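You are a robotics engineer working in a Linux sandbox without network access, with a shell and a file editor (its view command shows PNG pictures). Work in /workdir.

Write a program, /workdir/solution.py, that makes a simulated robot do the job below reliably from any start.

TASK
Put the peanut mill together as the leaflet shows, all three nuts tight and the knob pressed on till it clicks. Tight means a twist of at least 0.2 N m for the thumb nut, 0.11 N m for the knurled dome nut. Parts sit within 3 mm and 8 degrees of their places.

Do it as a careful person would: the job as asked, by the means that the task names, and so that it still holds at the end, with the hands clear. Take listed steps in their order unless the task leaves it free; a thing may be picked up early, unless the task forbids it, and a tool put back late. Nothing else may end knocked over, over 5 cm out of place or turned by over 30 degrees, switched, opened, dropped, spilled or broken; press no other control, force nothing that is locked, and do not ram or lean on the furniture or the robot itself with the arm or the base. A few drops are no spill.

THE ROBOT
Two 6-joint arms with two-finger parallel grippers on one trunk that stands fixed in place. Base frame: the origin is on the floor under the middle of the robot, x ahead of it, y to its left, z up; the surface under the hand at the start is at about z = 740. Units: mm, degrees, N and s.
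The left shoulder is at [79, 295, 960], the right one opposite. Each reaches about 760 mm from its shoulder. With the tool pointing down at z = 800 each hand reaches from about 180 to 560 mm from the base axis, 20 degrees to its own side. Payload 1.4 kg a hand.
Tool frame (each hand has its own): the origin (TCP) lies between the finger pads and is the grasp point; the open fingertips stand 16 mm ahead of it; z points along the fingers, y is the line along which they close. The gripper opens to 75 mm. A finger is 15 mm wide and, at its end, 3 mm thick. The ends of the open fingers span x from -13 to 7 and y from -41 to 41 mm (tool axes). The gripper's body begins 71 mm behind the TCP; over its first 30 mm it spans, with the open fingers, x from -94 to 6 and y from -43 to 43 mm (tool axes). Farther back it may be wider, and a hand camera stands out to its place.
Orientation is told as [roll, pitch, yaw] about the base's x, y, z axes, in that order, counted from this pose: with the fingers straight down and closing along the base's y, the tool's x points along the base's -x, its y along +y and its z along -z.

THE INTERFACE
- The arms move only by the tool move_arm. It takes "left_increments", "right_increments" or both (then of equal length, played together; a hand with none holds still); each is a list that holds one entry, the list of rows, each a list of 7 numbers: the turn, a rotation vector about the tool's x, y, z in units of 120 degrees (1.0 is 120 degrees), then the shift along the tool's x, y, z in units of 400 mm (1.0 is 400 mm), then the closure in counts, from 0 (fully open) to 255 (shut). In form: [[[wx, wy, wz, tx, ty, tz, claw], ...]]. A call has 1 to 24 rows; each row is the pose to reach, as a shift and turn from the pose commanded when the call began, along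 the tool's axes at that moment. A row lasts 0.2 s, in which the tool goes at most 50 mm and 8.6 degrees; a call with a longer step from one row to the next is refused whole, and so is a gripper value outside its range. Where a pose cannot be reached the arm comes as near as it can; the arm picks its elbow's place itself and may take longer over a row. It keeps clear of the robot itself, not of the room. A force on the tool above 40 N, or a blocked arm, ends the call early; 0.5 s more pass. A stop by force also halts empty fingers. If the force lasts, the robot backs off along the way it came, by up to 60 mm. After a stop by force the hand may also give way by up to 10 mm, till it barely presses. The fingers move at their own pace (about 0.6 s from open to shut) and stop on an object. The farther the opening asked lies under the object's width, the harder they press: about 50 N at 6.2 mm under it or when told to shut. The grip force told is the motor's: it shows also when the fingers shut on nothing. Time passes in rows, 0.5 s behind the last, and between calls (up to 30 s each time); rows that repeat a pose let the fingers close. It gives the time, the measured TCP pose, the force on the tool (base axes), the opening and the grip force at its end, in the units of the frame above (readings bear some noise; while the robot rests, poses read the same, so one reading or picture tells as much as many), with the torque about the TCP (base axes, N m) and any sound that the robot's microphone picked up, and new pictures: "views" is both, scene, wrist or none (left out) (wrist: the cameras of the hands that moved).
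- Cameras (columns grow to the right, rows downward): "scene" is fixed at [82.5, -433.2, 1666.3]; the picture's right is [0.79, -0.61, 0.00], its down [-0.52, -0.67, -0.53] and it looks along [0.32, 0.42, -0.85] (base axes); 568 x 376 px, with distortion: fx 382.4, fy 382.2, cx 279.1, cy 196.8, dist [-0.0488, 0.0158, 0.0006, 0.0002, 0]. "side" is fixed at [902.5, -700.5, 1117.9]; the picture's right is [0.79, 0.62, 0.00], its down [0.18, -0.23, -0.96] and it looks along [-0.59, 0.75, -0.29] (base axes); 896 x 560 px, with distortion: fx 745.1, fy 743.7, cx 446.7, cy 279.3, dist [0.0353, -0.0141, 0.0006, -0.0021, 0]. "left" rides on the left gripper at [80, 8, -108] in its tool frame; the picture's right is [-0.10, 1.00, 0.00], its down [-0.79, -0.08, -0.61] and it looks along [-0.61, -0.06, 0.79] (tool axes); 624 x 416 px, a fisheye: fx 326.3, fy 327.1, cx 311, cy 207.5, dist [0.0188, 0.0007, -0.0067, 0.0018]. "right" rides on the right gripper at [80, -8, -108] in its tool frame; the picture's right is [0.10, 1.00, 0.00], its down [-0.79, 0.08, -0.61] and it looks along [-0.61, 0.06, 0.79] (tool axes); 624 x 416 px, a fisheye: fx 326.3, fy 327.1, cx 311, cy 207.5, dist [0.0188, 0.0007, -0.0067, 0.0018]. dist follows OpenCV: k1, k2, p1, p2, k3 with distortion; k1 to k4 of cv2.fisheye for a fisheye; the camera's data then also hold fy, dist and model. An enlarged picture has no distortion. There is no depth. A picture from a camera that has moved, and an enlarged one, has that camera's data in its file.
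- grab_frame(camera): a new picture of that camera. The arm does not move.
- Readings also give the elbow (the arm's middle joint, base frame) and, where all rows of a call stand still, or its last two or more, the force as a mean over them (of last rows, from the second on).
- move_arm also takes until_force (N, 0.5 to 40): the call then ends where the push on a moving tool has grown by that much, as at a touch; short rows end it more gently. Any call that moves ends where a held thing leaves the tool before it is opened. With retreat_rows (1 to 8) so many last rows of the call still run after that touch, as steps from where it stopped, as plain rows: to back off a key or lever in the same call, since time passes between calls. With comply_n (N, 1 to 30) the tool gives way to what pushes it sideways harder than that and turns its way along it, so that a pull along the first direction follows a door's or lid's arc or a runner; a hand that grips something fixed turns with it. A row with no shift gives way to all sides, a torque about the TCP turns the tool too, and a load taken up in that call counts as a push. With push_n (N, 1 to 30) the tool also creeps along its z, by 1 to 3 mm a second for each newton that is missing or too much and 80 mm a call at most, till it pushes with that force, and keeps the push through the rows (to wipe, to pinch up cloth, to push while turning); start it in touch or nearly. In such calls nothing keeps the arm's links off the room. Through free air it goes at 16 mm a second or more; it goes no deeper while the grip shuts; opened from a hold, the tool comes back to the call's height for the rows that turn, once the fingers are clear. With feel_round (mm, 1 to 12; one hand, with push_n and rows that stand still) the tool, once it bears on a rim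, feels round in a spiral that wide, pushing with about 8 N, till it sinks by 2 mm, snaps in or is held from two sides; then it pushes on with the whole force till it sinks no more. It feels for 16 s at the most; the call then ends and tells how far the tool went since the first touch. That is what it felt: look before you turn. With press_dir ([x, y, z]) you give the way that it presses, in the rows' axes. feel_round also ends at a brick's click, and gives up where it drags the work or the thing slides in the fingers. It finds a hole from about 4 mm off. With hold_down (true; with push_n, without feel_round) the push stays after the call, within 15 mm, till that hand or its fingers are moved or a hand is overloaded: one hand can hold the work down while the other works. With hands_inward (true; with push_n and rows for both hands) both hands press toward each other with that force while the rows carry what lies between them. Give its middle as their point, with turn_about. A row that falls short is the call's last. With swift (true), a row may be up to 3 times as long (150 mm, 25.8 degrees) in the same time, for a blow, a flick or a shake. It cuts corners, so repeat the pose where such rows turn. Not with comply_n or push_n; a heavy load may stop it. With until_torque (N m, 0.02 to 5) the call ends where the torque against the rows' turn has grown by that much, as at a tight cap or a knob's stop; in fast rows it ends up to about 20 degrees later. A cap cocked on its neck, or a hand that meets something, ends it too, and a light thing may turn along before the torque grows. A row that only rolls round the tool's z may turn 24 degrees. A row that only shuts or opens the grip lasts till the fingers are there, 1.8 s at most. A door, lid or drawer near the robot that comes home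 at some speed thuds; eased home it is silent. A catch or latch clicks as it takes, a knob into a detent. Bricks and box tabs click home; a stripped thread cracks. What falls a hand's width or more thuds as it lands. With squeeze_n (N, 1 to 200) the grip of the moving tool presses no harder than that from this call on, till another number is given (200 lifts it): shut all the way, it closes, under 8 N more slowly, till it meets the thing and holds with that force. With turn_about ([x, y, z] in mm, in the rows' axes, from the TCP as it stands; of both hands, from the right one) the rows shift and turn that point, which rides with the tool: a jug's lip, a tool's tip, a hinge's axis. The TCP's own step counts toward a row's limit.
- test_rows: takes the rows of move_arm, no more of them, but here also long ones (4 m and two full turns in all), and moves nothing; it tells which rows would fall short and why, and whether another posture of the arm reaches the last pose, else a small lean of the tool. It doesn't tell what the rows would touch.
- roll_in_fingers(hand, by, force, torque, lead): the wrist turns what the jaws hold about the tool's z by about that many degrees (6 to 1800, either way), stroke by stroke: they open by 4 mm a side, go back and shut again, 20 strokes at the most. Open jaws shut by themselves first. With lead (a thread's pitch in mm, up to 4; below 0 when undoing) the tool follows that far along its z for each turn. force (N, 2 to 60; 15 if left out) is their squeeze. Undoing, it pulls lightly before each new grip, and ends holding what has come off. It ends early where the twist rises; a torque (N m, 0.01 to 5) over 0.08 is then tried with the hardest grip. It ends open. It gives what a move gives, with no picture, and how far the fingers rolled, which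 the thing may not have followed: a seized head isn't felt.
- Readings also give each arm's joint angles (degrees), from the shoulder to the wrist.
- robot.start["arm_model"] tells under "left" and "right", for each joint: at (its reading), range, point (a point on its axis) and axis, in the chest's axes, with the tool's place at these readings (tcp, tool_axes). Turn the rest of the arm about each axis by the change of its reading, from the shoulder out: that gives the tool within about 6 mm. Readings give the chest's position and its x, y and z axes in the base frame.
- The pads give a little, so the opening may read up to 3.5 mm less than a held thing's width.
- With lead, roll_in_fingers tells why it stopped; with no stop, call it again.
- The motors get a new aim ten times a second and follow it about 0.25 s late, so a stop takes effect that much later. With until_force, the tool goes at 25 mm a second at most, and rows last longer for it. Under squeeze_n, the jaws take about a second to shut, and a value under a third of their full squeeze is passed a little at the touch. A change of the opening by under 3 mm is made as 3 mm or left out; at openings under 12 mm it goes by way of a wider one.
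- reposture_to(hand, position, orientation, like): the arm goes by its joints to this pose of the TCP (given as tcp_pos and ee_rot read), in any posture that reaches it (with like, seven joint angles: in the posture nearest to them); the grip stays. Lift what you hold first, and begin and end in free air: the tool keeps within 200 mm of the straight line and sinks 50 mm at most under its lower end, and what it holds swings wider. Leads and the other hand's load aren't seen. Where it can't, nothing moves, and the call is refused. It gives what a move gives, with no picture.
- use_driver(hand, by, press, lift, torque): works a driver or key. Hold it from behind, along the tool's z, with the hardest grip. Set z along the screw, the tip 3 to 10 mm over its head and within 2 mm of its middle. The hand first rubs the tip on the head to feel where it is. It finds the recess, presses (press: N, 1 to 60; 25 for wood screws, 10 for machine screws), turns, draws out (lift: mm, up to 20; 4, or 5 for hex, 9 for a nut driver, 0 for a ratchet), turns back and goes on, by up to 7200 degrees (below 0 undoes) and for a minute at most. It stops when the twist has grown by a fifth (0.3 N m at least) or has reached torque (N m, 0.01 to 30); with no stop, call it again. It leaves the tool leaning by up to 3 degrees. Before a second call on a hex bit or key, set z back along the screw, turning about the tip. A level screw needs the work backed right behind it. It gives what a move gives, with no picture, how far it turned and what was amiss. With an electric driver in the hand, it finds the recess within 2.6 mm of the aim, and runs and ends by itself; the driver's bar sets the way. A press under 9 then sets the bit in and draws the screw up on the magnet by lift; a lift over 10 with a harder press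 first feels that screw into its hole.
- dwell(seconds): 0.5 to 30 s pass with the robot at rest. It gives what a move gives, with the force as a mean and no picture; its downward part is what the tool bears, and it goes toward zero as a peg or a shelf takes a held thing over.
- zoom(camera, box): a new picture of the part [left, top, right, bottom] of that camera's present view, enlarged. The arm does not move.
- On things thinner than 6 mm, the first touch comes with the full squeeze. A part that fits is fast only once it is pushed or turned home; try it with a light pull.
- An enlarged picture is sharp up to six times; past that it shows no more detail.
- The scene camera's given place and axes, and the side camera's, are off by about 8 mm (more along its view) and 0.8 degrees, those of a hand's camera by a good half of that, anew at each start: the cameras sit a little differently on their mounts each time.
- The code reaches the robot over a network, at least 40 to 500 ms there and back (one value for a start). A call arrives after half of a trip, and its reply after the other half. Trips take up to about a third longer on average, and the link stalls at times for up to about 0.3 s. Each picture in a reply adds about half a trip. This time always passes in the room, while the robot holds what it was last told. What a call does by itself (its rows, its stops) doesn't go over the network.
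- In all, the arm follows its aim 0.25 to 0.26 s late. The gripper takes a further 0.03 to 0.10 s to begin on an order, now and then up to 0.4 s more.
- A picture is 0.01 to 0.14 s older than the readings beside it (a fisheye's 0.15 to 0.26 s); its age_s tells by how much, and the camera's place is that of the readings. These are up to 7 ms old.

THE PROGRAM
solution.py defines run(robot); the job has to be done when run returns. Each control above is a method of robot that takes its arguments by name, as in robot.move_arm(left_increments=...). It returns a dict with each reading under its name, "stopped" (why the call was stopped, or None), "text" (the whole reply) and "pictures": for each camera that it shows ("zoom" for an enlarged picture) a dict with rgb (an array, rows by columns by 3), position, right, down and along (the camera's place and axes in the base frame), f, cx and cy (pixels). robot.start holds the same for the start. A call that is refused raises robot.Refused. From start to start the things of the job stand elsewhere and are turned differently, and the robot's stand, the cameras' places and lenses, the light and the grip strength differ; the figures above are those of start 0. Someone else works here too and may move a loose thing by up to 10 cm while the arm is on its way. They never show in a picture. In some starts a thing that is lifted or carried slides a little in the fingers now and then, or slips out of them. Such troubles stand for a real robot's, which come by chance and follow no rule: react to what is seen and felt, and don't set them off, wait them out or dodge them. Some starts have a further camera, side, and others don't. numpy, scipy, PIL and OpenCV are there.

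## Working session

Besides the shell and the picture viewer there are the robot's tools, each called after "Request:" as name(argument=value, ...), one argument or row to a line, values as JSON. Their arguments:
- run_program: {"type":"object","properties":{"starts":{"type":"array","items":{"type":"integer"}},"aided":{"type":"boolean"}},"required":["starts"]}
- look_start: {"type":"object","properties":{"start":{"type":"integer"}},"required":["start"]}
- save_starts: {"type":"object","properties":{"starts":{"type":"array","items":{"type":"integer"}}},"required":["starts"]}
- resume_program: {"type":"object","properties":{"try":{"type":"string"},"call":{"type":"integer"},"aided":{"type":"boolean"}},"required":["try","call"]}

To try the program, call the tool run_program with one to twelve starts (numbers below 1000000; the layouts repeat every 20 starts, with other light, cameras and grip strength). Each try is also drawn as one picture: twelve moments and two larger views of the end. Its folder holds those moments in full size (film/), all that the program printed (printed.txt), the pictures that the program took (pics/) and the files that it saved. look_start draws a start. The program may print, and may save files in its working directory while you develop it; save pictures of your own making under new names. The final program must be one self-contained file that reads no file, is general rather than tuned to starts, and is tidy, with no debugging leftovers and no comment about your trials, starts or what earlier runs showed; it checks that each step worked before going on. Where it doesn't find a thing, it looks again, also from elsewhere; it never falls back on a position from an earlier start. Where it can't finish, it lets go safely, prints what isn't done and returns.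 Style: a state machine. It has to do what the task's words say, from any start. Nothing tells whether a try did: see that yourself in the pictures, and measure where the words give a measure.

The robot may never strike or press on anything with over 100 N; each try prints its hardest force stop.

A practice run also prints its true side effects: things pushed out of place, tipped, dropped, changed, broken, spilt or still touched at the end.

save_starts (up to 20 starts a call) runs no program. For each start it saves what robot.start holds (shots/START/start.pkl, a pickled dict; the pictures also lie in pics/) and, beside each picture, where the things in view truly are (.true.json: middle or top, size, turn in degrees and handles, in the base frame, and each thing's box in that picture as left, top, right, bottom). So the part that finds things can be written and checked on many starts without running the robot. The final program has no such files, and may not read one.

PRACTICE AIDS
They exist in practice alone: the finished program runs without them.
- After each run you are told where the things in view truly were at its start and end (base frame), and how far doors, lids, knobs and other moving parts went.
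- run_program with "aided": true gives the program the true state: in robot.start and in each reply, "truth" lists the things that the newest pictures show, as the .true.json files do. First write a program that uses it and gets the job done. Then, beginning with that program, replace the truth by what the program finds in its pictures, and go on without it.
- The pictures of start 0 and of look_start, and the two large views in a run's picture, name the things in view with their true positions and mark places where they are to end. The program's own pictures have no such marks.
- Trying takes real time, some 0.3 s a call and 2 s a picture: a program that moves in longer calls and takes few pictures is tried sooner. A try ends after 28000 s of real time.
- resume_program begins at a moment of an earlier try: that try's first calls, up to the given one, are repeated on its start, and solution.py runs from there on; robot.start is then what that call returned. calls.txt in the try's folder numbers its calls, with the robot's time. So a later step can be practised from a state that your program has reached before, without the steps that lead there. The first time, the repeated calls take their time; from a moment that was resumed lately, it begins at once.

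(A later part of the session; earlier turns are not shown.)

```bash
cd /workdir; ls dev dev/src; wc -l dev/src/*.py; ls runs | tail -15
```

```text
dev:
__pycache__
build.py
cal
cl.sh
dims.py
ed.py
exp.py
kin.py
lay.py
lib.py
mock.py
mont.py
show.py
src
t1.py
t10.py
t11.py
t12.py
t13.py
t14.py
t15.py
t16.py
t17.py
t18.py
t19.py
t2.py
t20.py
t21.py
t22.py
t23.py
t24.py
t25.py
t26.py
t27.py
t28.py
t29.py
t3.py
t30.py
t4.py
t5.py
t6.py
t7.py
t8.py
t9.py
x_common.py
x_data.py
x_log.py
x_phys.py
x_res.py
x_res2.py
x_seq.py
x_stop.py

dev/src:
a_geom.py
b_shapes.py
c_hand.py
c_parts.py
d_vision.py
e_arm.py
f_scene.py
g_look.py
h_plan.py
i_find.py
j_work.py
k_fasten.py
l_job.py
   119 dev/src/a_geom.py
   224 dev/src/b_shapes.py
    46 dev/src/c_hand.py
    33 dev/src/c_parts.py
   235 dev/src/d_vision.py
   197 dev/src/e_arm.py
   169 dev/src/f_scene.py
   153 dev/src/g_look.py
   265 dev/src/h_plan.py
   250 dev/src/i_find.py
   336 dev/src/j_work.py
   223 dev/src/k_fasten.py
   186 dev/src/l_job.py
  2436 total
023_start74
023_start75
023_start77
024_start80
024_start81
024_start82
024_start83
024_start84
024_start85
024_start87
024_start90
024_start92
024_start93
024_start95
024_start98
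```

```bash
cd /workdir/dev; cat src/j_work.py
```

```text
# ----------------------------------------------------------------------------
# Handling the parts.
# ----------------------------------------------------------------------------


def held_shape(arm):
    return Squashed(arm.held.shape, min((arm.opening + arm.squeeze / 20) / arm.hold.width, 1)) if arm.held.kind == "seal" else arm.held.shape


class Gauge:
    """One look at the mill that updates its parts' poses and the arms' own."""

    def __init__(self, scene, arms, centre, radius, reach=3.0):
        self.scene, self.arms, self.arm, self.mill = scene, arms, arms[0], scene.mill
        self.views = [snap(scene, arm, centre, radius) for arm in arms]
        self.fit(reach)

    def find_held(self):
        """Measures how the first arm holds its part, which may have slid or swung between the pads. Returns the agreement."""
        arm, shape, others = self.arm, held_shape(self.arm), self.scene.bodies()
        score, T = refined(self.views, shape, slid(self.views, shape, arm.T @ arm.grip, 8, others), (1.5 * shape.pitch, 1), others)
        for doubtful, reach, size in (0.95, 6, min(shape.radius / 4, 6)), (0.8, 20, shape.radius / 2.5):
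            if score < doubtful:
                score, T = hunt(self.views, shape, T, reach, size, others, hinge=arm.T[:3, 1])
        arm.grip = inv(arm.T) @ T
        self.fit(1.8, arm.held)
        return self.agreement[arm.held]

    def fit(self, reach, held=None):
        for arm, view in zip(self.arms, self.views):
            view.frame.__init__(arm.T, *PLAY, home=inv(arm.bias) @ arm.T)
        stand = Frame(self.scene.stand.T, np.array([0, 0, 0.1]) * DEG * reach, np.array([0.3, 0.3, 0]) * reach)
        frames = {t: Frame(t.T, (3 if t.kind == "crank" else 0.4) * DEG, [0.4, 0.4, 0.8 if t.lift else 0.3],
                           stand, home=design_pose(self.scene, t)) for t in self.mill} | {self.scene.stand: stand}
        placed = [(thing.shape, frame) for thing, frame in frames.items()]
        others = self.scene.bodies(*self.mill)
        if self.arm.held and not held:
            others.append((held_shape(self.arm), self.arm.T @ self.arm.grip))
        if held:
            frames[held] = Frame(self.arm.T @ self.arm.grip, 2 * DEG, 1.5, self.views[0].frame, apply(self.arm.T, 10 * UP))
            placed.append((held_shape(self.arm), frames[held]))
        matches = fit(self.views, placed, [r for r in (9, 6, 3, 1.8, 1) if r <= reach], others)
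        self.agreement = {thing: agreement(matches, frame) for thing, frame in frames.items()}
        for arm, view in zip(self.arms, self.views):
            arm.seen_at(view.frame.T)
            view.frame.__init__(arm.T)
        for thing in self.mill:
            thing.T = frames[thing].T
        if held:
            self.arm.grip = inv(self.arm.T) @ frames[held].T


def close_look(scene, arm, thing):
    """Measures a loose part from near by."""
    view = snap(scene, arm, thing.middle, thing.shape.radius + 14)
    others = scene.bodies(thing)
    start = search([view], thing.shape, [thing.T], (9, 9, 0), 0.6 * thing.shape.pitch, others)[0][1]
    flat = abs(thing.T[2, 2]) > 0.9999
    frame = Frame(start, np.array([0.4, 0.4, 3] if flat else [2, 2, 2]) * DEG, [5, 5, 0.4 if flat else 1], pivot=thing.middle)
    if agreement(fit([view], [(thing.shape, frame)], (3, 1.8, 1), others)) < 0.55:
        thing.T = None
        raise Trouble(f"the {thing.name} is not where it was")
    thing.T = frame.T
    arm.seen_at(view.frame.T)


def grip_on(arm, hold, name, squeeze=None):
    """Shuts the fingers, and checks that they have met something as wide as they should."""
    arm.hold = hold
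    arm.jaws(hold.shut, squeeze or hold.squeeze)
    if not arm.gripping:
        raise Trouble(f"the fingers did not close on the {name}")


def on_mill(scene, thing, T):
    """Whether a part at pose T is already on its way down to its seat."""
    offset = (T - seat_pose(scene, thing))[:3, 3]
    return thing.brought and norm(offset[:2]) < 10 and offset[2] < SEATS[thing.name].hover


def pick(scene, thing, grasp):
    arm, hold = grasp.arm, grasp.hold
    scene.travel(scene.other(arm), rest_pose(scene.other(arm)))
    arm.jaws(grasp.opening if hold.inside else max(grasp.opening, 45))
    scene.travel(arm, backed(thing.T @ grasp.tool, 45, hold))
    close_look(scene, arm, thing)
    if arm.opening > grasp.opening + 3:
        arm.jaws(grasp.opening)
    goal = thing.T @ grasp.tool
    arm.settle(backed(goal, 22, hold), 1.2, 2.0, 1.5 * DEG, tries=3)
    arm.hold, place, thing.T = hold, thing.T, None
    arm.settle(goal, 0.8, 1.0, 1.5 * DEG, step=8, tries=4)
    grip_on(arm, hold, thing.name)
    arm.held, arm.grip = thing, inv(arm.T) @ place
    arm.grip[1, 3] -= apply(arm.grip, hold.point)[1]
    if thing.kind == "seal":
        arm.grip = arm.grip @ pose(rz(heading(arm.grip[1]) - np.pi / 2))
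    if not on_mill(scene, thing, place):
        arm.line(shifted(goal, 32 * UP), 7)
        arm.make_up(arm.miss(shifted(goal, 32 * UP)))


def hover(scene, grasp):
    """Carries the held part to over its seat, and brings the other camera to watch from the side."""
    arm, thing, seat = grasp.arm, grasp.arm.held, SEATS[grasp.arm.held.name]
    if not on_mill(scene, thing, arm.T @ arm.grip):
        locate_stand(scene, scene.other(arm))
        scene.travel(arm, seat_pose(scene, thing, seat.hover + 6, grasp.spin) @ grasp.tool)
    thing.brought, mouth = True, seat_pose(scene, thing, seat.entry)[:3, 3]
    look_from(scene, scene.other(arm), mouth, arm.side * 55 * DEG)
    Gauge(scene, [arm, scene.other(arm)], mouth, 115, reach=9)


class Insertion:
    """Brings the held part down onto its seat.

    The joints' friction makes the tool lag whenever it turns back, so it only ever moves down while it feels its way.
    """

    def __init__(self, scene, grasp):
        self.scene, self.arm, self.thing = scene, grasp.arm, grasp.arm.held
        self.seat, self.rest = SEATS[self.thing.name], grasp.rest
        self.aim, self.tool = self.lift, self.arm.T
        self.orient(level=True)

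    @property
    def lift(self):
        return (self.arm.T @ self.arm.grip - seat_pose(self.scene, self.thing))[2, 3]

    def goal(self, lift, turn=0.0):
        R = rz(turn) @ self.tool[:3, :3]
        return pose(R, seat_pose(self.scene, self.thing, lift)[:3, 3] - R @ self.arm.grip[:3, 3])

    def orient(self, level):
        """Chooses the tool's attitude that levels the part, and that lines it up with the stand."""
        if level:
            self.tool = upright(self.tool @ self.arm.grip) @ inv(self.arm.grip)
        if self.seat.keyed:
            turn = heading(self.scene.stand.T[:, 0]) - heading(self.tool @ self.arm.grip[:, 0])
            self.tool = pose(rz(wrap(turn, np.pi))) @ self.tool

    def look(self, level=False):
        arm = self.arm
        if not arm.gripping:
            raise Trouble(f"the {self.thing.name} has slipped out")
        radius = np.clip(self.thing.shape.radius + 25, 45, 105)
        if Gauge(self.scene, [arm, self.scene.other(arm)], (arm.T @ arm.grip)[:3, 3], radius).find_held() < 0.6:
            raise Trouble(f"the {self.thing.name} does not show in the fingers")
        self.orient(level)

    def step(self, way, steer=True):
        """Aims lower. Returns how far the part is off its line."""
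        self.aim -= way
        self.arm.line(self.goal(self.aim), 4)
        miss = self.arm.miss(self.goal(self.aim))
        if steer:
            self.arm.make_up(miss, height=False)
        aside = (self.arm.T @ self.arm.grip - seat_pose(self.scene, self.thing))[:2, 3]
        return norm(aside) + abs(miss[2]) * POST_X * self.seat.keyed

    def approach(self, free):
        """Brings the part in line, just over the lift `free` at which it may first touch."""
        self.aim = free + 9
        self.arm.settle(self.goal(self.aim), 2, 2.5, 2 * DEG, step=10, tries=3)
        self.look(level=True)
        for _ in range(8):
            off = self.step(np.clip(self.lift - free - 3.5, 0, 3))
            if off < 1.2 and self.lift < free + 5:
                break
        self.look()
        for _ in range(5):
            if self.step(np.clip(self.lift - free - 2, 0, 1.5)) < 0.7:
                break

    def lower(self, free):
        """Goes down till the part is at rest or held back."""
        stalls, lag = 0, self.lift - self.aim
        while (lift := self.lift) > self.rest + 0.7:
            way = 2.5 if lift > free - 4 else np.clip(lift - self.rest, 2.5, 8)
            self.step(way, steer=lift > free + 3)
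            if lift - self.lift > 0.75 * way:
                stalls, lag = 0, self.lift - self.aim
            elif lift - self.lift < 0.35 * way and ((stalls := stalls + 1) > 4 or self.lift < free + 1.5):
                self.aim = max(self.aim, self.lift - lag - 1)
                return

    def feel(self):
        """Leans lightly on what holds the part back, and rubs round. Returns whether the part sank."""
        lift, t = self.lift, np.linspace(0, 1, 23)
        on_hexagon = self.thing.kind == "crank" and lift < self.seat.entry - 5
        for force, radius, swing in (0.3, 2.0, 0), (0.6, 3.0, 34), (0.9, 2.0, -34), (1.2, 4.0, 34), (1.6, 2.5, -34):
            shifts = radius * np.minimum(8 * t, 1.1 * np.sqrt(1 - t))[:, None] * [rz(6.5 * np.pi * k + force * 7)[:, 0] for k in t]
            turns = swing * np.sin(np.pi * t) if on_hexagon else 0.9 * self.seat.keyed * np.sin(4 * np.pi * t)
            poses = [shifted(self.goal(self.aim, turn * DEG), shift) for turn, shift in zip(turns, shifts)]
            self.arm.play([self.arm.bearing(T, -force * UP) for T in poses + poses[-1:]])
            if self.lift < lift - 1.5:
                self.aim -= lift - self.lift
                return True
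            self.arm.make_up(self.arm.miss(self.goal(self.aim)), height=False)
        return False

    def point_toward(self, side):
        """Turns the seated part toward the left (1) or the right (-1), as far as the arm can with ease."""
        missing, turns = wrap(heading(side * self.scene.stand.T[:, 0]) - heading(self.tool @ self.arm.grip[:, 0])), [0.0]
        obstacles = self.scene.obstacles(self.arm, *self.scene.mill)
        for turn in missing * eased(abs(missing) / (6 * DEG)):
            if comfort(self.arm, self.goal(0, turn), backed(self.goal(0, turn), 50)) < 0.35:
                break
            if self.scene.clearance(self.arm, self.goal(0, turn), obstacles) < 25:
                break
            turns.append(turn)
        self.arm.follow([self.goal(-1, turn) for turn in turns])

    def run(self):
        free = min(self.seat.entry, self.lift - 2)
        if self.lift > self.seat.hover - 8:
            self.arm.settle(self.goal(self.seat.hover + 2), 2, 2.5, 2 * DEG, tries=3)
            if self.seat.clear:
                self.look(level=True)
                self.arm.settle(self.goal(self.seat.hover - 4), 1.5, 4, 2 * DEG, tries=3)
        for _ in range(4):
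            self.approach(free)
            self.lower(free)
            while self.lift > self.rest + 2 and self.feel():
                self.lower(self.lift + 2)
            if self.lift <= self.rest + 2:
                return
            free = min(self.seat.entry, self.lift)
        raise Trouble(f"the {self.thing.name} does not go onto its seat")


def release(arm, spare=14):
    """Lets go, and draws the hand back."""
    hold = arm.hold
    arm.relax()
    if arm.held:
        arm.held.T = arm.T @ arm.grip
    arm.held = arm.grip = None
    arm.jaws(hold.opening(spare) if hold.inside else max(hold.opening(spare), arm.opening + 6))
    arm.hold = None
    arm.line(backed(arm.T, 50, hold), 12)


def set_down(scene, arm, place):
    """Brings the held part to a pose on the table. It may topple there, so it is measured anew."""
    thing, goal = arm.held, place @ inv(arm.grip)
    if on_mill(scene, thing, arm.T @ arm.grip):
        arm.line(shifted(arm.T, UP * (seat_pose(scene, thing, SEATS[thing.name].hover + 8) - arm.T @ arm.grip)[2, 3]), 4)
    scene.travel(arm, shifted(goal, 35 * UP))
    arm.settle(shifted(goal, 10 * UP), 2, 2, 2 * DEG, step=8, tries=2)
    arm.settle(goal, 2, 1, 2 * DEG, step=4, tries=2)
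    release(arm, 8)
    point, thing.T, thing.brought = thing.middle, None, False
    inspect(scene, arm, thing, point)


def seated(scene, arms, thing, lift, fall):
    """Measures a part on the mill, which may be up to `fall` too high. Returns whether it is `lift` over its seat."""
    yaw = heading(scene.stand.T[:, 0] if thing.T is None else upright(thing.T)[:, 0])
    wanted = pose(rz(yaw), seat_pose(scene, thing, lift)[:3, 3])
    thing.T, thing.fitted = wanted, False
    views = Gauge(scene, arms, thing.middle + UP * fall / 2, thing.shape.radius + fall / 2 + 25).views
    score, T = hunt(views, thing.shape, wanted, (4, 4, fall + 8), 5, scene.bodies(thing))
    thing.fitted = score > 0.6 and gap(T, wanted)[0] < 2.2 + 2 * (lift > 0) and angle_between(T[:3, 2], UP) < 7 * DEG
    thing.T, thing.lift = T if score > 0.6 else None, lift
    return thing.fitted


def seen_seated(scene, thing, lift, attempt=0):
    """Like `seated`, with both cameras brought to the sides of the mill."""
    turn, zenith = VIEWPOINTS[attempt % len(VIEWPOINTS)]
    for arm in scene.arms:
        look_from(scene, arm, seat_pose(scene, thing, 10)[:3, 3], -arm.side * (45 + turn) * DEG, (zenith + 12) * DEG, 290)
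    Gauge(scene, scene.arms, apply(scene.stand.T, 80 * UP), 125, reach=6)
    return seated(scene, scene.arms, thing, lift, SEATS[thing.name].entry - lift)


def drag_post(scene, arm, post, pivot, goal):
    """Slides the stand by one post, in an arc about the other."""
    hold, obstacles = HOLDS["post"], scene.obstacles(arm)
    swing, reach = wrap(heading(goal - pivot) - heading(post - pivot)), norm(goal - pivot) / norm(post - pivot)
    shifts = [pivot + rz(swing * t) @ (post - pivot) * (1 + (reach - 1) * t) - post for t in eased(norm(goal - post) / 8)]
    options = []
    for yaw, tilt in product(range(-90, 91, 15), (35, 45, 55)):
        T = shifted(hold.tool(yaw * DEG, tilt * DEG), post)
        ease = comfort(arm, T, backed(T, 60), shifted(T, shifts[-1]))
        if ease > 0 and min(scene.clearance(arm, backed(T, d), obstacles, 42) for d in (0, 20, 40, 60)) > 6:
            options.append((4 * ease - abs(arm.joints_for(T)[5]) - tilt / 50, T))
    if not options:
        return False
    T = max(options, key=lambda option: option[0])[1]
    arm.jaws(42)
    scene.travel(arm, backed(T, 60))
    arm.settle(T, 2, 4, 2 * DEG)
    grip_on(arm, hold, "stand's post")
    pulls = 5 * unit(np.diff([np.zeros(3), *shifts], axis=0)) + 1.5 * UP
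    arm.glide(arm.bearing(T, pulls[0]), 8)
    arm.play([arm.bearing(shifted(T, shift), pull) for shift, pull in zip(shifts, pulls)])
    for force in (8, 11, 14):
        miss = arm.miss(shifted(T, shifts[-1]))[3:] * [1, 1, 0]
        if miss @ unit(pulls[-1]) > 9:
            arm.glide(arm.bearing(shifted(T, shifts[-1]), force * (unit(miss) + 0.3 * UP)), 6)
    way = (arm.T - T)[:3, 3] * [1, 1, 0]
    scene.stand.T = shifted(about(post, rz(heading(post + way - pivot) - heading(post - pivot))), way) @ scene.stand.T
    release(arm, 26)
    return True


def stand_goal(scene):
    """A place for the stand, crosswise between the boards, that both arms reach well and that is clear of the parts."""
    x, y, _ = scene.between_boards
    best = np.array([max(x - 110, 410), np.clip(-20, y - 40, y + 40), TABLE])
    points = np.vstack([apply(T, shape.rim) for shape, T in scene.bodies(scene.stand)])
    goals = [pose(rz(np.pi / 2), best + shift) for shift in shift_grid((30, 60, 0), 10) + [30, 0, 0]]
    plate = scene.stand.shape.bodies[0]
    return max(goals, key=lambda T: min(plate.flat_distance(apply(inv(T), points)).min(), 40) - gap(T, pose(p=best))[0] / 2)


def position_stand(scene):
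    """Slides the empty stand to where both hands can work on it."""
    stand, ends = scene.stand, [[POST_X, 0, 0], [-POST_X, 0, 0]]
    goals = apply(stand_goal(scene), ends)
    for move in range(8):
        stand.T = stand.T if stand.T[1, 0] > 0 else stand.T @ pose(rz(np.pi))
        posts = apply(stand.T, ends)
        misses = norm(goals - posts, axis=1)
        if misses.max() < 24 + move ** 2 / 2:
            return
        scene.park()
        order = np.argsort(posts[:, 0] if misses.min() > 25 and not move else -misses)
        for k, crossed, share in product(order, (0, 1), (1, 0.5)):
            arm = scene.arms[k ^ crossed]
            if drag_post(scene, arm, posts[k], posts[1 - k], posts[k] + share * (goals[k] - posts[k])):
                locate_stand(scene, arm, moved=True)
                break
    raise Trouble("the stand cannot be brought within reach")
```

```bash
cd /workdir/dev; cat src/k_fasten.py src/l_job.py
```

```text
# ----------------------------------------------------------------------------
# Screwing and pressing.
# ----------------------------------------------------------------------------


class Screwing:
    """Runs a thumb nut down its thread, stroke by stroke: the hand swings round the nut's axis."""

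    PITCH = 1.25
    TORQUE = 0.36  # N m, safely over the 0.2 that count as tight

    def __init__(self, scene, arm, thing, beside=()):
        self.scene, self.arm, self.thing, self.hold = scene, arm, thing, HOLDS[thing.kind]
        self.opening, obstacles = self.hold.opening(14), [*scene.obstacles(arm, thing), *beside]
        self.score, self.tilt, self.first, self.last = max(self.arcs(obstacles), default=(0, 0, 0, 0))
        self.yaw = (self.first + self.last) / 2

    def tool(self, yaw, tilt=None, sink=0.0):
        return shifted(self.hold.tool(yaw, tilt or self.tilt), self.thing.T[:3, 3] - UP * sink)

    def arcs(self, obstacles):
        """The strokes that the arm has room for: (score, tilt, first yaw, last yaw)."""
        yaws = heading(self.thing.T[:3, 3] - self.arm.shoulder) + np.arange(70, -71, -10) * DEG
        for tilt in np.array([14, 20, 26, 32, 40]) * DEG:
            poses = [self.tool(yaw, tilt, self.thing.lift) for yaw in yaws]
            ease = [comfort(self.arm, T) * (self.scene.clearance(self.arm, T, obstacles, self.opening) > 0.5) for T in poses]
            for a, b in combinations(range(len(yaws)), 2):
                if b - a > 5 and min(ease[a:b + 1]) > 0:
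                    yield (b - a) * min(ease[a:b + 1]) ** 2 * (1 - tilt), tilt, yaws[a], yaws[b]

    def look(self):
        Gauge(self.scene, [self.arm], self.thing.middle, 60)

    def swing(self, yaw, step, force=0.0, **options):
        yaws = self.yaw + (yaw - self.yaw) * eased(abs(yaw - self.yaw) / step)
        stopped = self.arm.play([self.arm.bearing(self.tool(a), -force * UP) for a in yaws], **options)
        self.yaw = yaw + wrap(heading(self.arm.T[:, 1]) - np.pi / 2 - yaw) if stopped else yaw
        return stopped

    def regrip(self, squeeze, look):
        self.arm.jaws(self.opening)
        self.swing(self.first, 16 * DEG, swift=True)
        if look:
            self.look()
        if norm(self.arm.miss(self.tool(self.first))[3:]) > 2:
            self.arm.settle(self.tool(self.first), 1.5, 1.5, 3 * DEG, tries=3)
        grip_on(self.arm, self.hold, self.thing.name, squeeze)

    def spin(self, stroke):
        """One quick stroke with a light grip. Returns whether the nut seemed to hold back."""
        self.regrip(14, look=stroke % 6 == 5)
        stopped = self.swing(self.last, 7.5 * DEG, 1.0 if stroke < 3 else 0.3, until_torque=0.12)
        way = min(self.PITCH * (self.first - self.yaw) / (2 * np.pi), self.thing.lift)
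        self.thing.lift, self.thing.T = self.thing.lift - way, shifted(self.thing.T, -way * UP)
        return stopped

    def wrench(self):
        """One slow stroke with the hardest grip. Returns whether it reached the torque."""
        self.regrip(200, look=False)
        return self.swing(self.first - 36 * DEG, 1.7 * DEG, until_torque=self.TORQUE)

    def tighten(self):
        return self.wrench() and self.wrench()

    def run(self):
        if not self.score:
            raise Trouble(f"there is no room to turn the {self.thing.name}")
        self.arm.jaws(self.opening)
        self.scene.travel(self.arm, backed(self.tool(self.yaw), 45))
        self.look()
        self.arm.settle(self.tool(self.yaw), 1.0, 1.5, 2 * DEG, step=10, tries=3)
        turns = self.thing.lift / self.PITCH + 4
        for stroke in range(int(turns * 2 * np.pi / (self.first - self.last))):
            if (self.spin(stroke) or self.thing.lift == 0) and self.tighten():
                return release(self.arm)
        raise Trouble(f"the {self.thing.name} does not get tight")


class DomeScrewing(Screwing):
    """The crank's small hexagon slips at about 0.1 N m, so the hand also leans on the nut to brake the shaft."""

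    PITCH = 1.0
    TORQUE = 0.14  # N m, over the 0.11 that count as tight
    LIMIT = 0.24

    def wrench(self, torque=TORQUE):
        self.regrip(200, look=False)
        force = min(24, *(self.arm.strength(self.tool(yaw)) for yaw in (self.first, self.first - 60 * DEG)))
        self.arm.glide(self.arm.bearing(self.tool(self.yaw), -force * UP), 6)
        reached = self.swing(self.first - 60 * DEG, 2.8 * DEG, force, until_torque=torque)
        if not reached:
            self.arm.line(self.tool(self.yaw), 8)
        return reached

    def tighten(self):
        if not self.wrench():
            return False
        for _ in range(3):
            self.wrench(self.LIMIT)
        return True


def pin_grips(scene, arm, tilts, turn=0.0):
    """The ways to hold the crank's pin, or the knob on it, through a turn: (comfort, yaw, tilt)."""
    crank, knob = scene.things["crank"], scene.things["knob"]
    hold = HOLDS["knob" if knob.fitted else "pin"]
    swing = about(crank.T[:3, 3], rz(turn))
    before, after = scene.obstacles(arm), scene.obstacles(arm, crank, knob)
    for yaw, tilt in product(np.arange(-100, 101, 10) * DEG, np.array(tilts) * DEG):
        poses = [backed(pin_tool(scene, yaw, tilt), d) for d in (0, 20, 45)]
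        ease = comfort(arm, *poses, *(swing @ poses))
        if ease > 0.1 and all(min(scene.clearance(arm, T, before, hold.opening(22)),
                                  scene.clearance(arm, swing @ T, after, hold.opening(22))) > 2 for T in poses):
            yield ease, yaw, tilt


def pin_tool(scene, yaw, tilt):
    hold = HOLDS["knob" if scene.things["knob"].fitted else "pin"]
    return shifted(hold.tool(yaw, tilt), seat_pose(scene, scene.things["knob"])[:3, 3])


def take_pin(scene, arm, yaw, tilt):
    """Takes hold of the crank's pin, or of the knob on it."""
    hold = HOLDS["knob" if scene.things["knob"].fitted else "pin"]
    arm.jaws(hold.opening(22))
    scene.travel(arm, backed(pin_tool(scene, yaw, tilt), 45))
    Gauge(scene, [arm], scene.things["crank"].middle, 70)
    arm.settle(pin_tool(scene, yaw, tilt), 1.2, 1.5, 2 * DEG, step=10, tries=4)
    grip_on(arm, hold, "crank's handle")


def find_crank(scene):
    """Measures with both cameras which way the crank points."""
    crank, knob = scene.things["crank"], scene.things["knob"]
    hub = crank.T[:3, 3]
    for arm in scene.arms:
        look_from(scene, arm, hub, -arm.side * 40 * DEG, 60 * DEG, 300)
    views, others = Gauge(scene, scene.arms, hub, 100).views, scene.bodies(crank, knob)
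    poses = [pose(rz(yaw * DEG) @ ry(2 * DEG), hub) for yaw in range(0, 360, 4)]
    score, T = hunt(views, crank.shape, search(views, crank.shape, poses, 2, 1.6, others)[0][1], 4, 3.5, others)
    if score < 0.6:
        raise Trouble("the crank does not show on the shaft")
    crank.T = T
    if knob.fitted:
        knob.T = T @ pose(p=[PIN_X, 0, SEATS["knob"].z + knob.lift])


def crank_turn(scene, side):
    """The turn that is missing till the crank points along the stand, to the left (1) or the right (-1)."""
    return wrap(heading(side * scene.stand.T[:, 0]) - heading(scene.things["crank"].T[:, 0]))


def turn_crank(scene, side, tolerance):
    for _ in range(6):
        find_crank(scene)
        missing = crank_turn(scene, side)
        if abs(missing) < tolerance:
            return
        scene.park()
        options = [(4 * share + 2 * ease, missing * share, arm, yaw, tilt) for share, arm in product((1, 0.6, 0.3), scene.arms)
                   for ease, yaw, tilt in pin_grips(scene, arm, (30, 45), missing * share)]
        if not options:
            break
        _, turn, arm, yaw, tilt = max(options, key=lambda option: option[0])
        take_pin(scene, arm, yaw, tilt)
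        hub, start = scene.things["crank"].T[:3, 3], pin_tool(scene, yaw, tilt)
        arm.follow([about(hub, rz(turn * t)) @ start for t in eased(abs(turn) / (4 * DEG))])
        arm.settle(about(hub, rz(turn)) @ start, 2, 4, 4 * DEG, tries=2)
        release(arm, 18)
    raise Trouble("the crank does not line up with the stand")


def crank_hand(scene):
    """The arm that is farther from the mill; the crank is to point its way."""
    return max(scene.arms, key=lambda arm: norm(arm.shoulder - scene.stand.middle))


def tighten_nut(scene, nut):
    scene.park()
    max((Screwing(scene, arm, nut) for arm in scene.arms), key=lambda screwing: screwing.score).run()


def tighten_dome(scene, dome):
    """The shaft turns freely, so one hand holds the crank while the nearer one turns the nut."""
    helper = crank_hand(scene)
    turn_crank(scene, helper.side, 25 * DEG)
    scene.park()
    inward, options = heading(-scene.things["crank"].T[:, 0]), []
    for ease, yaw, tilt in pin_grips(scene, helper, (60, 70, 80)):
        if abs(wrap(yaw - inward)) < 42 * DEG:
            body = arm_body(helper, pin_tool(scene, yaw, tilt), 16)
            options.append((DomeScrewing(scene, scene.other(helper), dome, [body]).score + min(2 * ease, 1), yaw, tilt))
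    if not options:
        raise Trouble("no hand can hold the crank")
    take_pin(scene, helper, *max(options)[1:])
    DomeScrewing(scene, scene.other(helper), dome).run()
    scene.travel(scene.other(helper), rest_pose(scene.other(helper)))
    release(helper, 18)


def press_knob(scene, knob):
    """Presses ever harder, with the hand steep, where the wrist gives least, till the knob clicks."""
    scene.park()
    options = [(2 * ease - 5 * tilt - abs(wrap(yaw - heading(knob.middle - arm.shoulder))), arm, yaw, tilt)
               for arm in scene.arms for ease, yaw, tilt in pin_grips(scene, arm, range(10, 41, 5))]
    if not options:
        raise Trouble("no hand can press the knob")
    _, arm, yaw, tilt = max(options, key=lambda option: option[0])
    take_pin(scene, arm, yaw, tilt)
    goal = arm.T
    for force in range(6, 31, 3):
        here = shifted(goal, UP * (arm.T - goal)[2, 3])
        if force < arm.strength(here):
            arm.glide(arm.bearing(here, -force * UP), 4)
        else:
            way = (arm.bearing(here, -20 * UP) - arm.bearing(here, -12 * UP))[:3, 3]
            arm.play([arm.command] * 8, push_n=force, press_dir=unit(way @ arm.command[:3, :3]).tolist())
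        if scene.clicked or (goal - arm.T)[2, 3] > 24:
            break
    arm.line(shifted(goal, 2 * UP), 8)
    release(arm, 18)
    if not scene.clicked:
        raise Trouble("the knob did not click")
# ----------------------------------------------------------------------------
# The job, as a state machine.
# ----------------------------------------------------------------------------

# The parts that are laid out on each side, those that are easiest to tell first.
SIDES = {
    "left": ("seal", "left nut", "deck", "ring", "shaft", "cup", "auger"),
    "right": ("hopper", "spacer", "lid", "knob", "right nut", "crank", "dome"),
}
FASTENINGS = {"nut": tighten_nut, "dome": tighten_dome, "knob": press_knob}
SETBACKS_PER_STEP = 8


class State(Enum):
    CHOOSE = auto()
    CALIBRATE = auto()
    FIND = auto()
    POSITION = auto()
    PICK = auto()
    SET_DOWN = auto()
    INSERT = auto()
    CHECK = auto()
    FASTEN = auto()
    ALIGN = auto()
    RECOVER = auto()
    FINISH = auto()
    DONE = auto()


class Job:
    """Each state is the method of that name, and returns the next state. Any trouble leads to RECOVER."""

    def __init__(self, robot):
        self.scene, self.troubles = Scene(robot), (Trouble, robot.Refused)
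        self.parts = [self.scene.things[name] for name in SEATS]
        self.calibrated = self.positioned = self.aligned = False
        self.grasp, self.setbacks = None, Counter()

    def run(self):
        state = State.CHOOSE
        while state is not State.DONE:
            try:
                state = getattr(self, state.name.lower())()
            except self.troubles as trouble:
                print(f"{state.name}: {trouble}")
                self.setbacks[self.step] += 1
                state = State.RECOVER if self.attempt < SETBACKS_PER_STEP else State.FINISH

    @property
    def part(self):
        """The first part in the leaflet's order that is not done."""
        return next((part for part in self.parts if not part.done), None)

    @property
    def step(self):
        return self.calibrated, self.positioned, self.part

    @property
    def attempt(self):
        return self.setbacks[self.step]

    def choose(self):
        if not self.calibrated:
            return State.CALIBRATE
        if any(arm.held for arm in self.scene.arms):
            return State.INSERT if self.grasp.stopover is None else State.SET_DOWN
        if any(part.T is None for part in self.parts):
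            return State.FIND
        if not self.positioned:
            return State.POSITION
        if self.part:
            return State.FASTEN if self.part.fitted else State.PICK
        return State.FINISH if self.aligned else State.ALIGN

    def calibrate(self):
        scene, sightings = self.scene, []
        scene.stand.T = None
        for arm in scene.arms:
            arm.errors = arm.prior.copy()
        for arm in scene.arms[::-1 if self.attempt % 2 else 1]:
            scene.park()
            look_from(scene, arm, WORKPLACE, -arm.side * (32 - 8 * self.attempt) * DEG, 45 * DEG, 400)
            calibrate_camera(scene, arm)
            sight_stand(scene, arm, sightings, self.attempt)
        self.calibrated = True
        return State.CHOOSE

    def find(self):
        """Looks for missing parts: on the mill if they have been there, then on their side, then on the other."""
        scene, part = self.scene, self.part
        if part.T is None and part.brought:
            seen_seated(scene, part, SEATS[part.name].loose, self.attempt)
        rounds = [(arm, arm) for arm in scene.arms] + [(arm, scene.other(arm)) for arm in scene.arms if self.attempt > 1]
        for arm, side in rounds:
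            missing = [scene.things[name] for name in SIDES[side.name] if scene.things[name].T is None]
            if missing:
                find_things(scene, arm, missing, self.attempt)
        if missing := [part.name for part in self.parts if part.T is None]:
            raise Trouble("not found: " + ", ".join(missing))
        scene.charted()
        return State.CHOOSE

    def position(self):
        position_stand(self.scene)
        self.positioned = True
        return State.CHOOSE

    def pick(self):
        self.grasp = plan_grasp(self.scene, self.part, self.attempt)
        pick(self.scene, self.part, self.grasp)
        for arm in self.scene.arms:
            arm.clicked = False
        return State.CHOOSE

    def set_down(self):
        set_down(self.scene, self.grasp.arm, self.grasp.stopover)
        return State.CHOOSE

    def insert(self):
        hover(self.scene, self.grasp)
        insertion = Insertion(self.scene, self.grasp)
        insertion.run()
        if self.part.kind == "crank":
            insertion.point_toward(crank_hand(self.scene).side)
        release(self.grasp.arm, 12)
        return State.CHECK

    def check(self):
        scene, part, arm, loose = self.scene, self.part, self.grasp.arm, SEATS[self.part.name].loose
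        fall = max((part.T - seat_pose(scene, part, loose))[2, 3], 0)
        if not (seated(scene, [arm, scene.other(arm)], part, loose, fall) or seen_seated(scene, part, loose)):
            raise Trouble(f"the {part.name} does not sit in its place")
        return State.FASTEN

    def fasten(self):
        part = self.part
        if part.kind in FASTENINGS:
            FASTENINGS[part.kind](self.scene, part)
            if not any(seen_seated(self.scene, part, 0.0, attempt) for attempt in range(2)):
                raise Trouble(f"the {part.name} has not gone all the way down")
        part.done = True
        return State.CHOOSE

    def align(self):
        turn_crank(self.scene, np.sign(self.scene.things["crank"].T[1, 0]), 4 * DEG)
        self.aligned = True
        return State.CHOOSE

    def recover(self):
        """Frees the hands, but for a part that is still well held, and checks that the stand has not moved."""
        scene = self.scene
        for arm in scene.arms:
            if arm.held:
                arm.line(arm.T)
                if not arm.gripping:
                    arm.held = arm.grip = None
            if arm.held:
                if self.attempt % 3 == 0:
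                    self.grasp.stopover = resting_place(scene, arm.held, self.grasp)
            elif arm.hold:
                release(arm)
        if self.calibrated and not any(arm.held for arm in scene.arms):
            scene.park()
            locate_stand(scene, scene.arms[self.attempt % 2])
        return State.CHOOSE

    def finish(self):
        """Clears the hands, and tells what is not done."""
        scene = self.scene
        for arm in sorted(scene.arms, key=lambda arm: bool(arm.hold)):
            try:
                if arm.held and not on_mill(scene, arm.held, arm.T @ arm.grip):
                    set_down(scene, arm, resting_place(scene, arm.held, self.grasp))
                if arm.hold:
                    release(arm)
                scene.travel(arm, rest_pose(arm))
            except self.troubles as trouble:
                print(f"The {arm.name} hand is not clear: {trouble}")
        left = [part.name for part in self.parts if not part.done] + ["lining up the crank"] * (not self.aligned)
        print("Not done: " + ", ".join(left) if left else "The mill is assembled.")
        return State.DONE


def run(robot):
    cv2.setNumThreads(1)
    Job(robot).run()
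```

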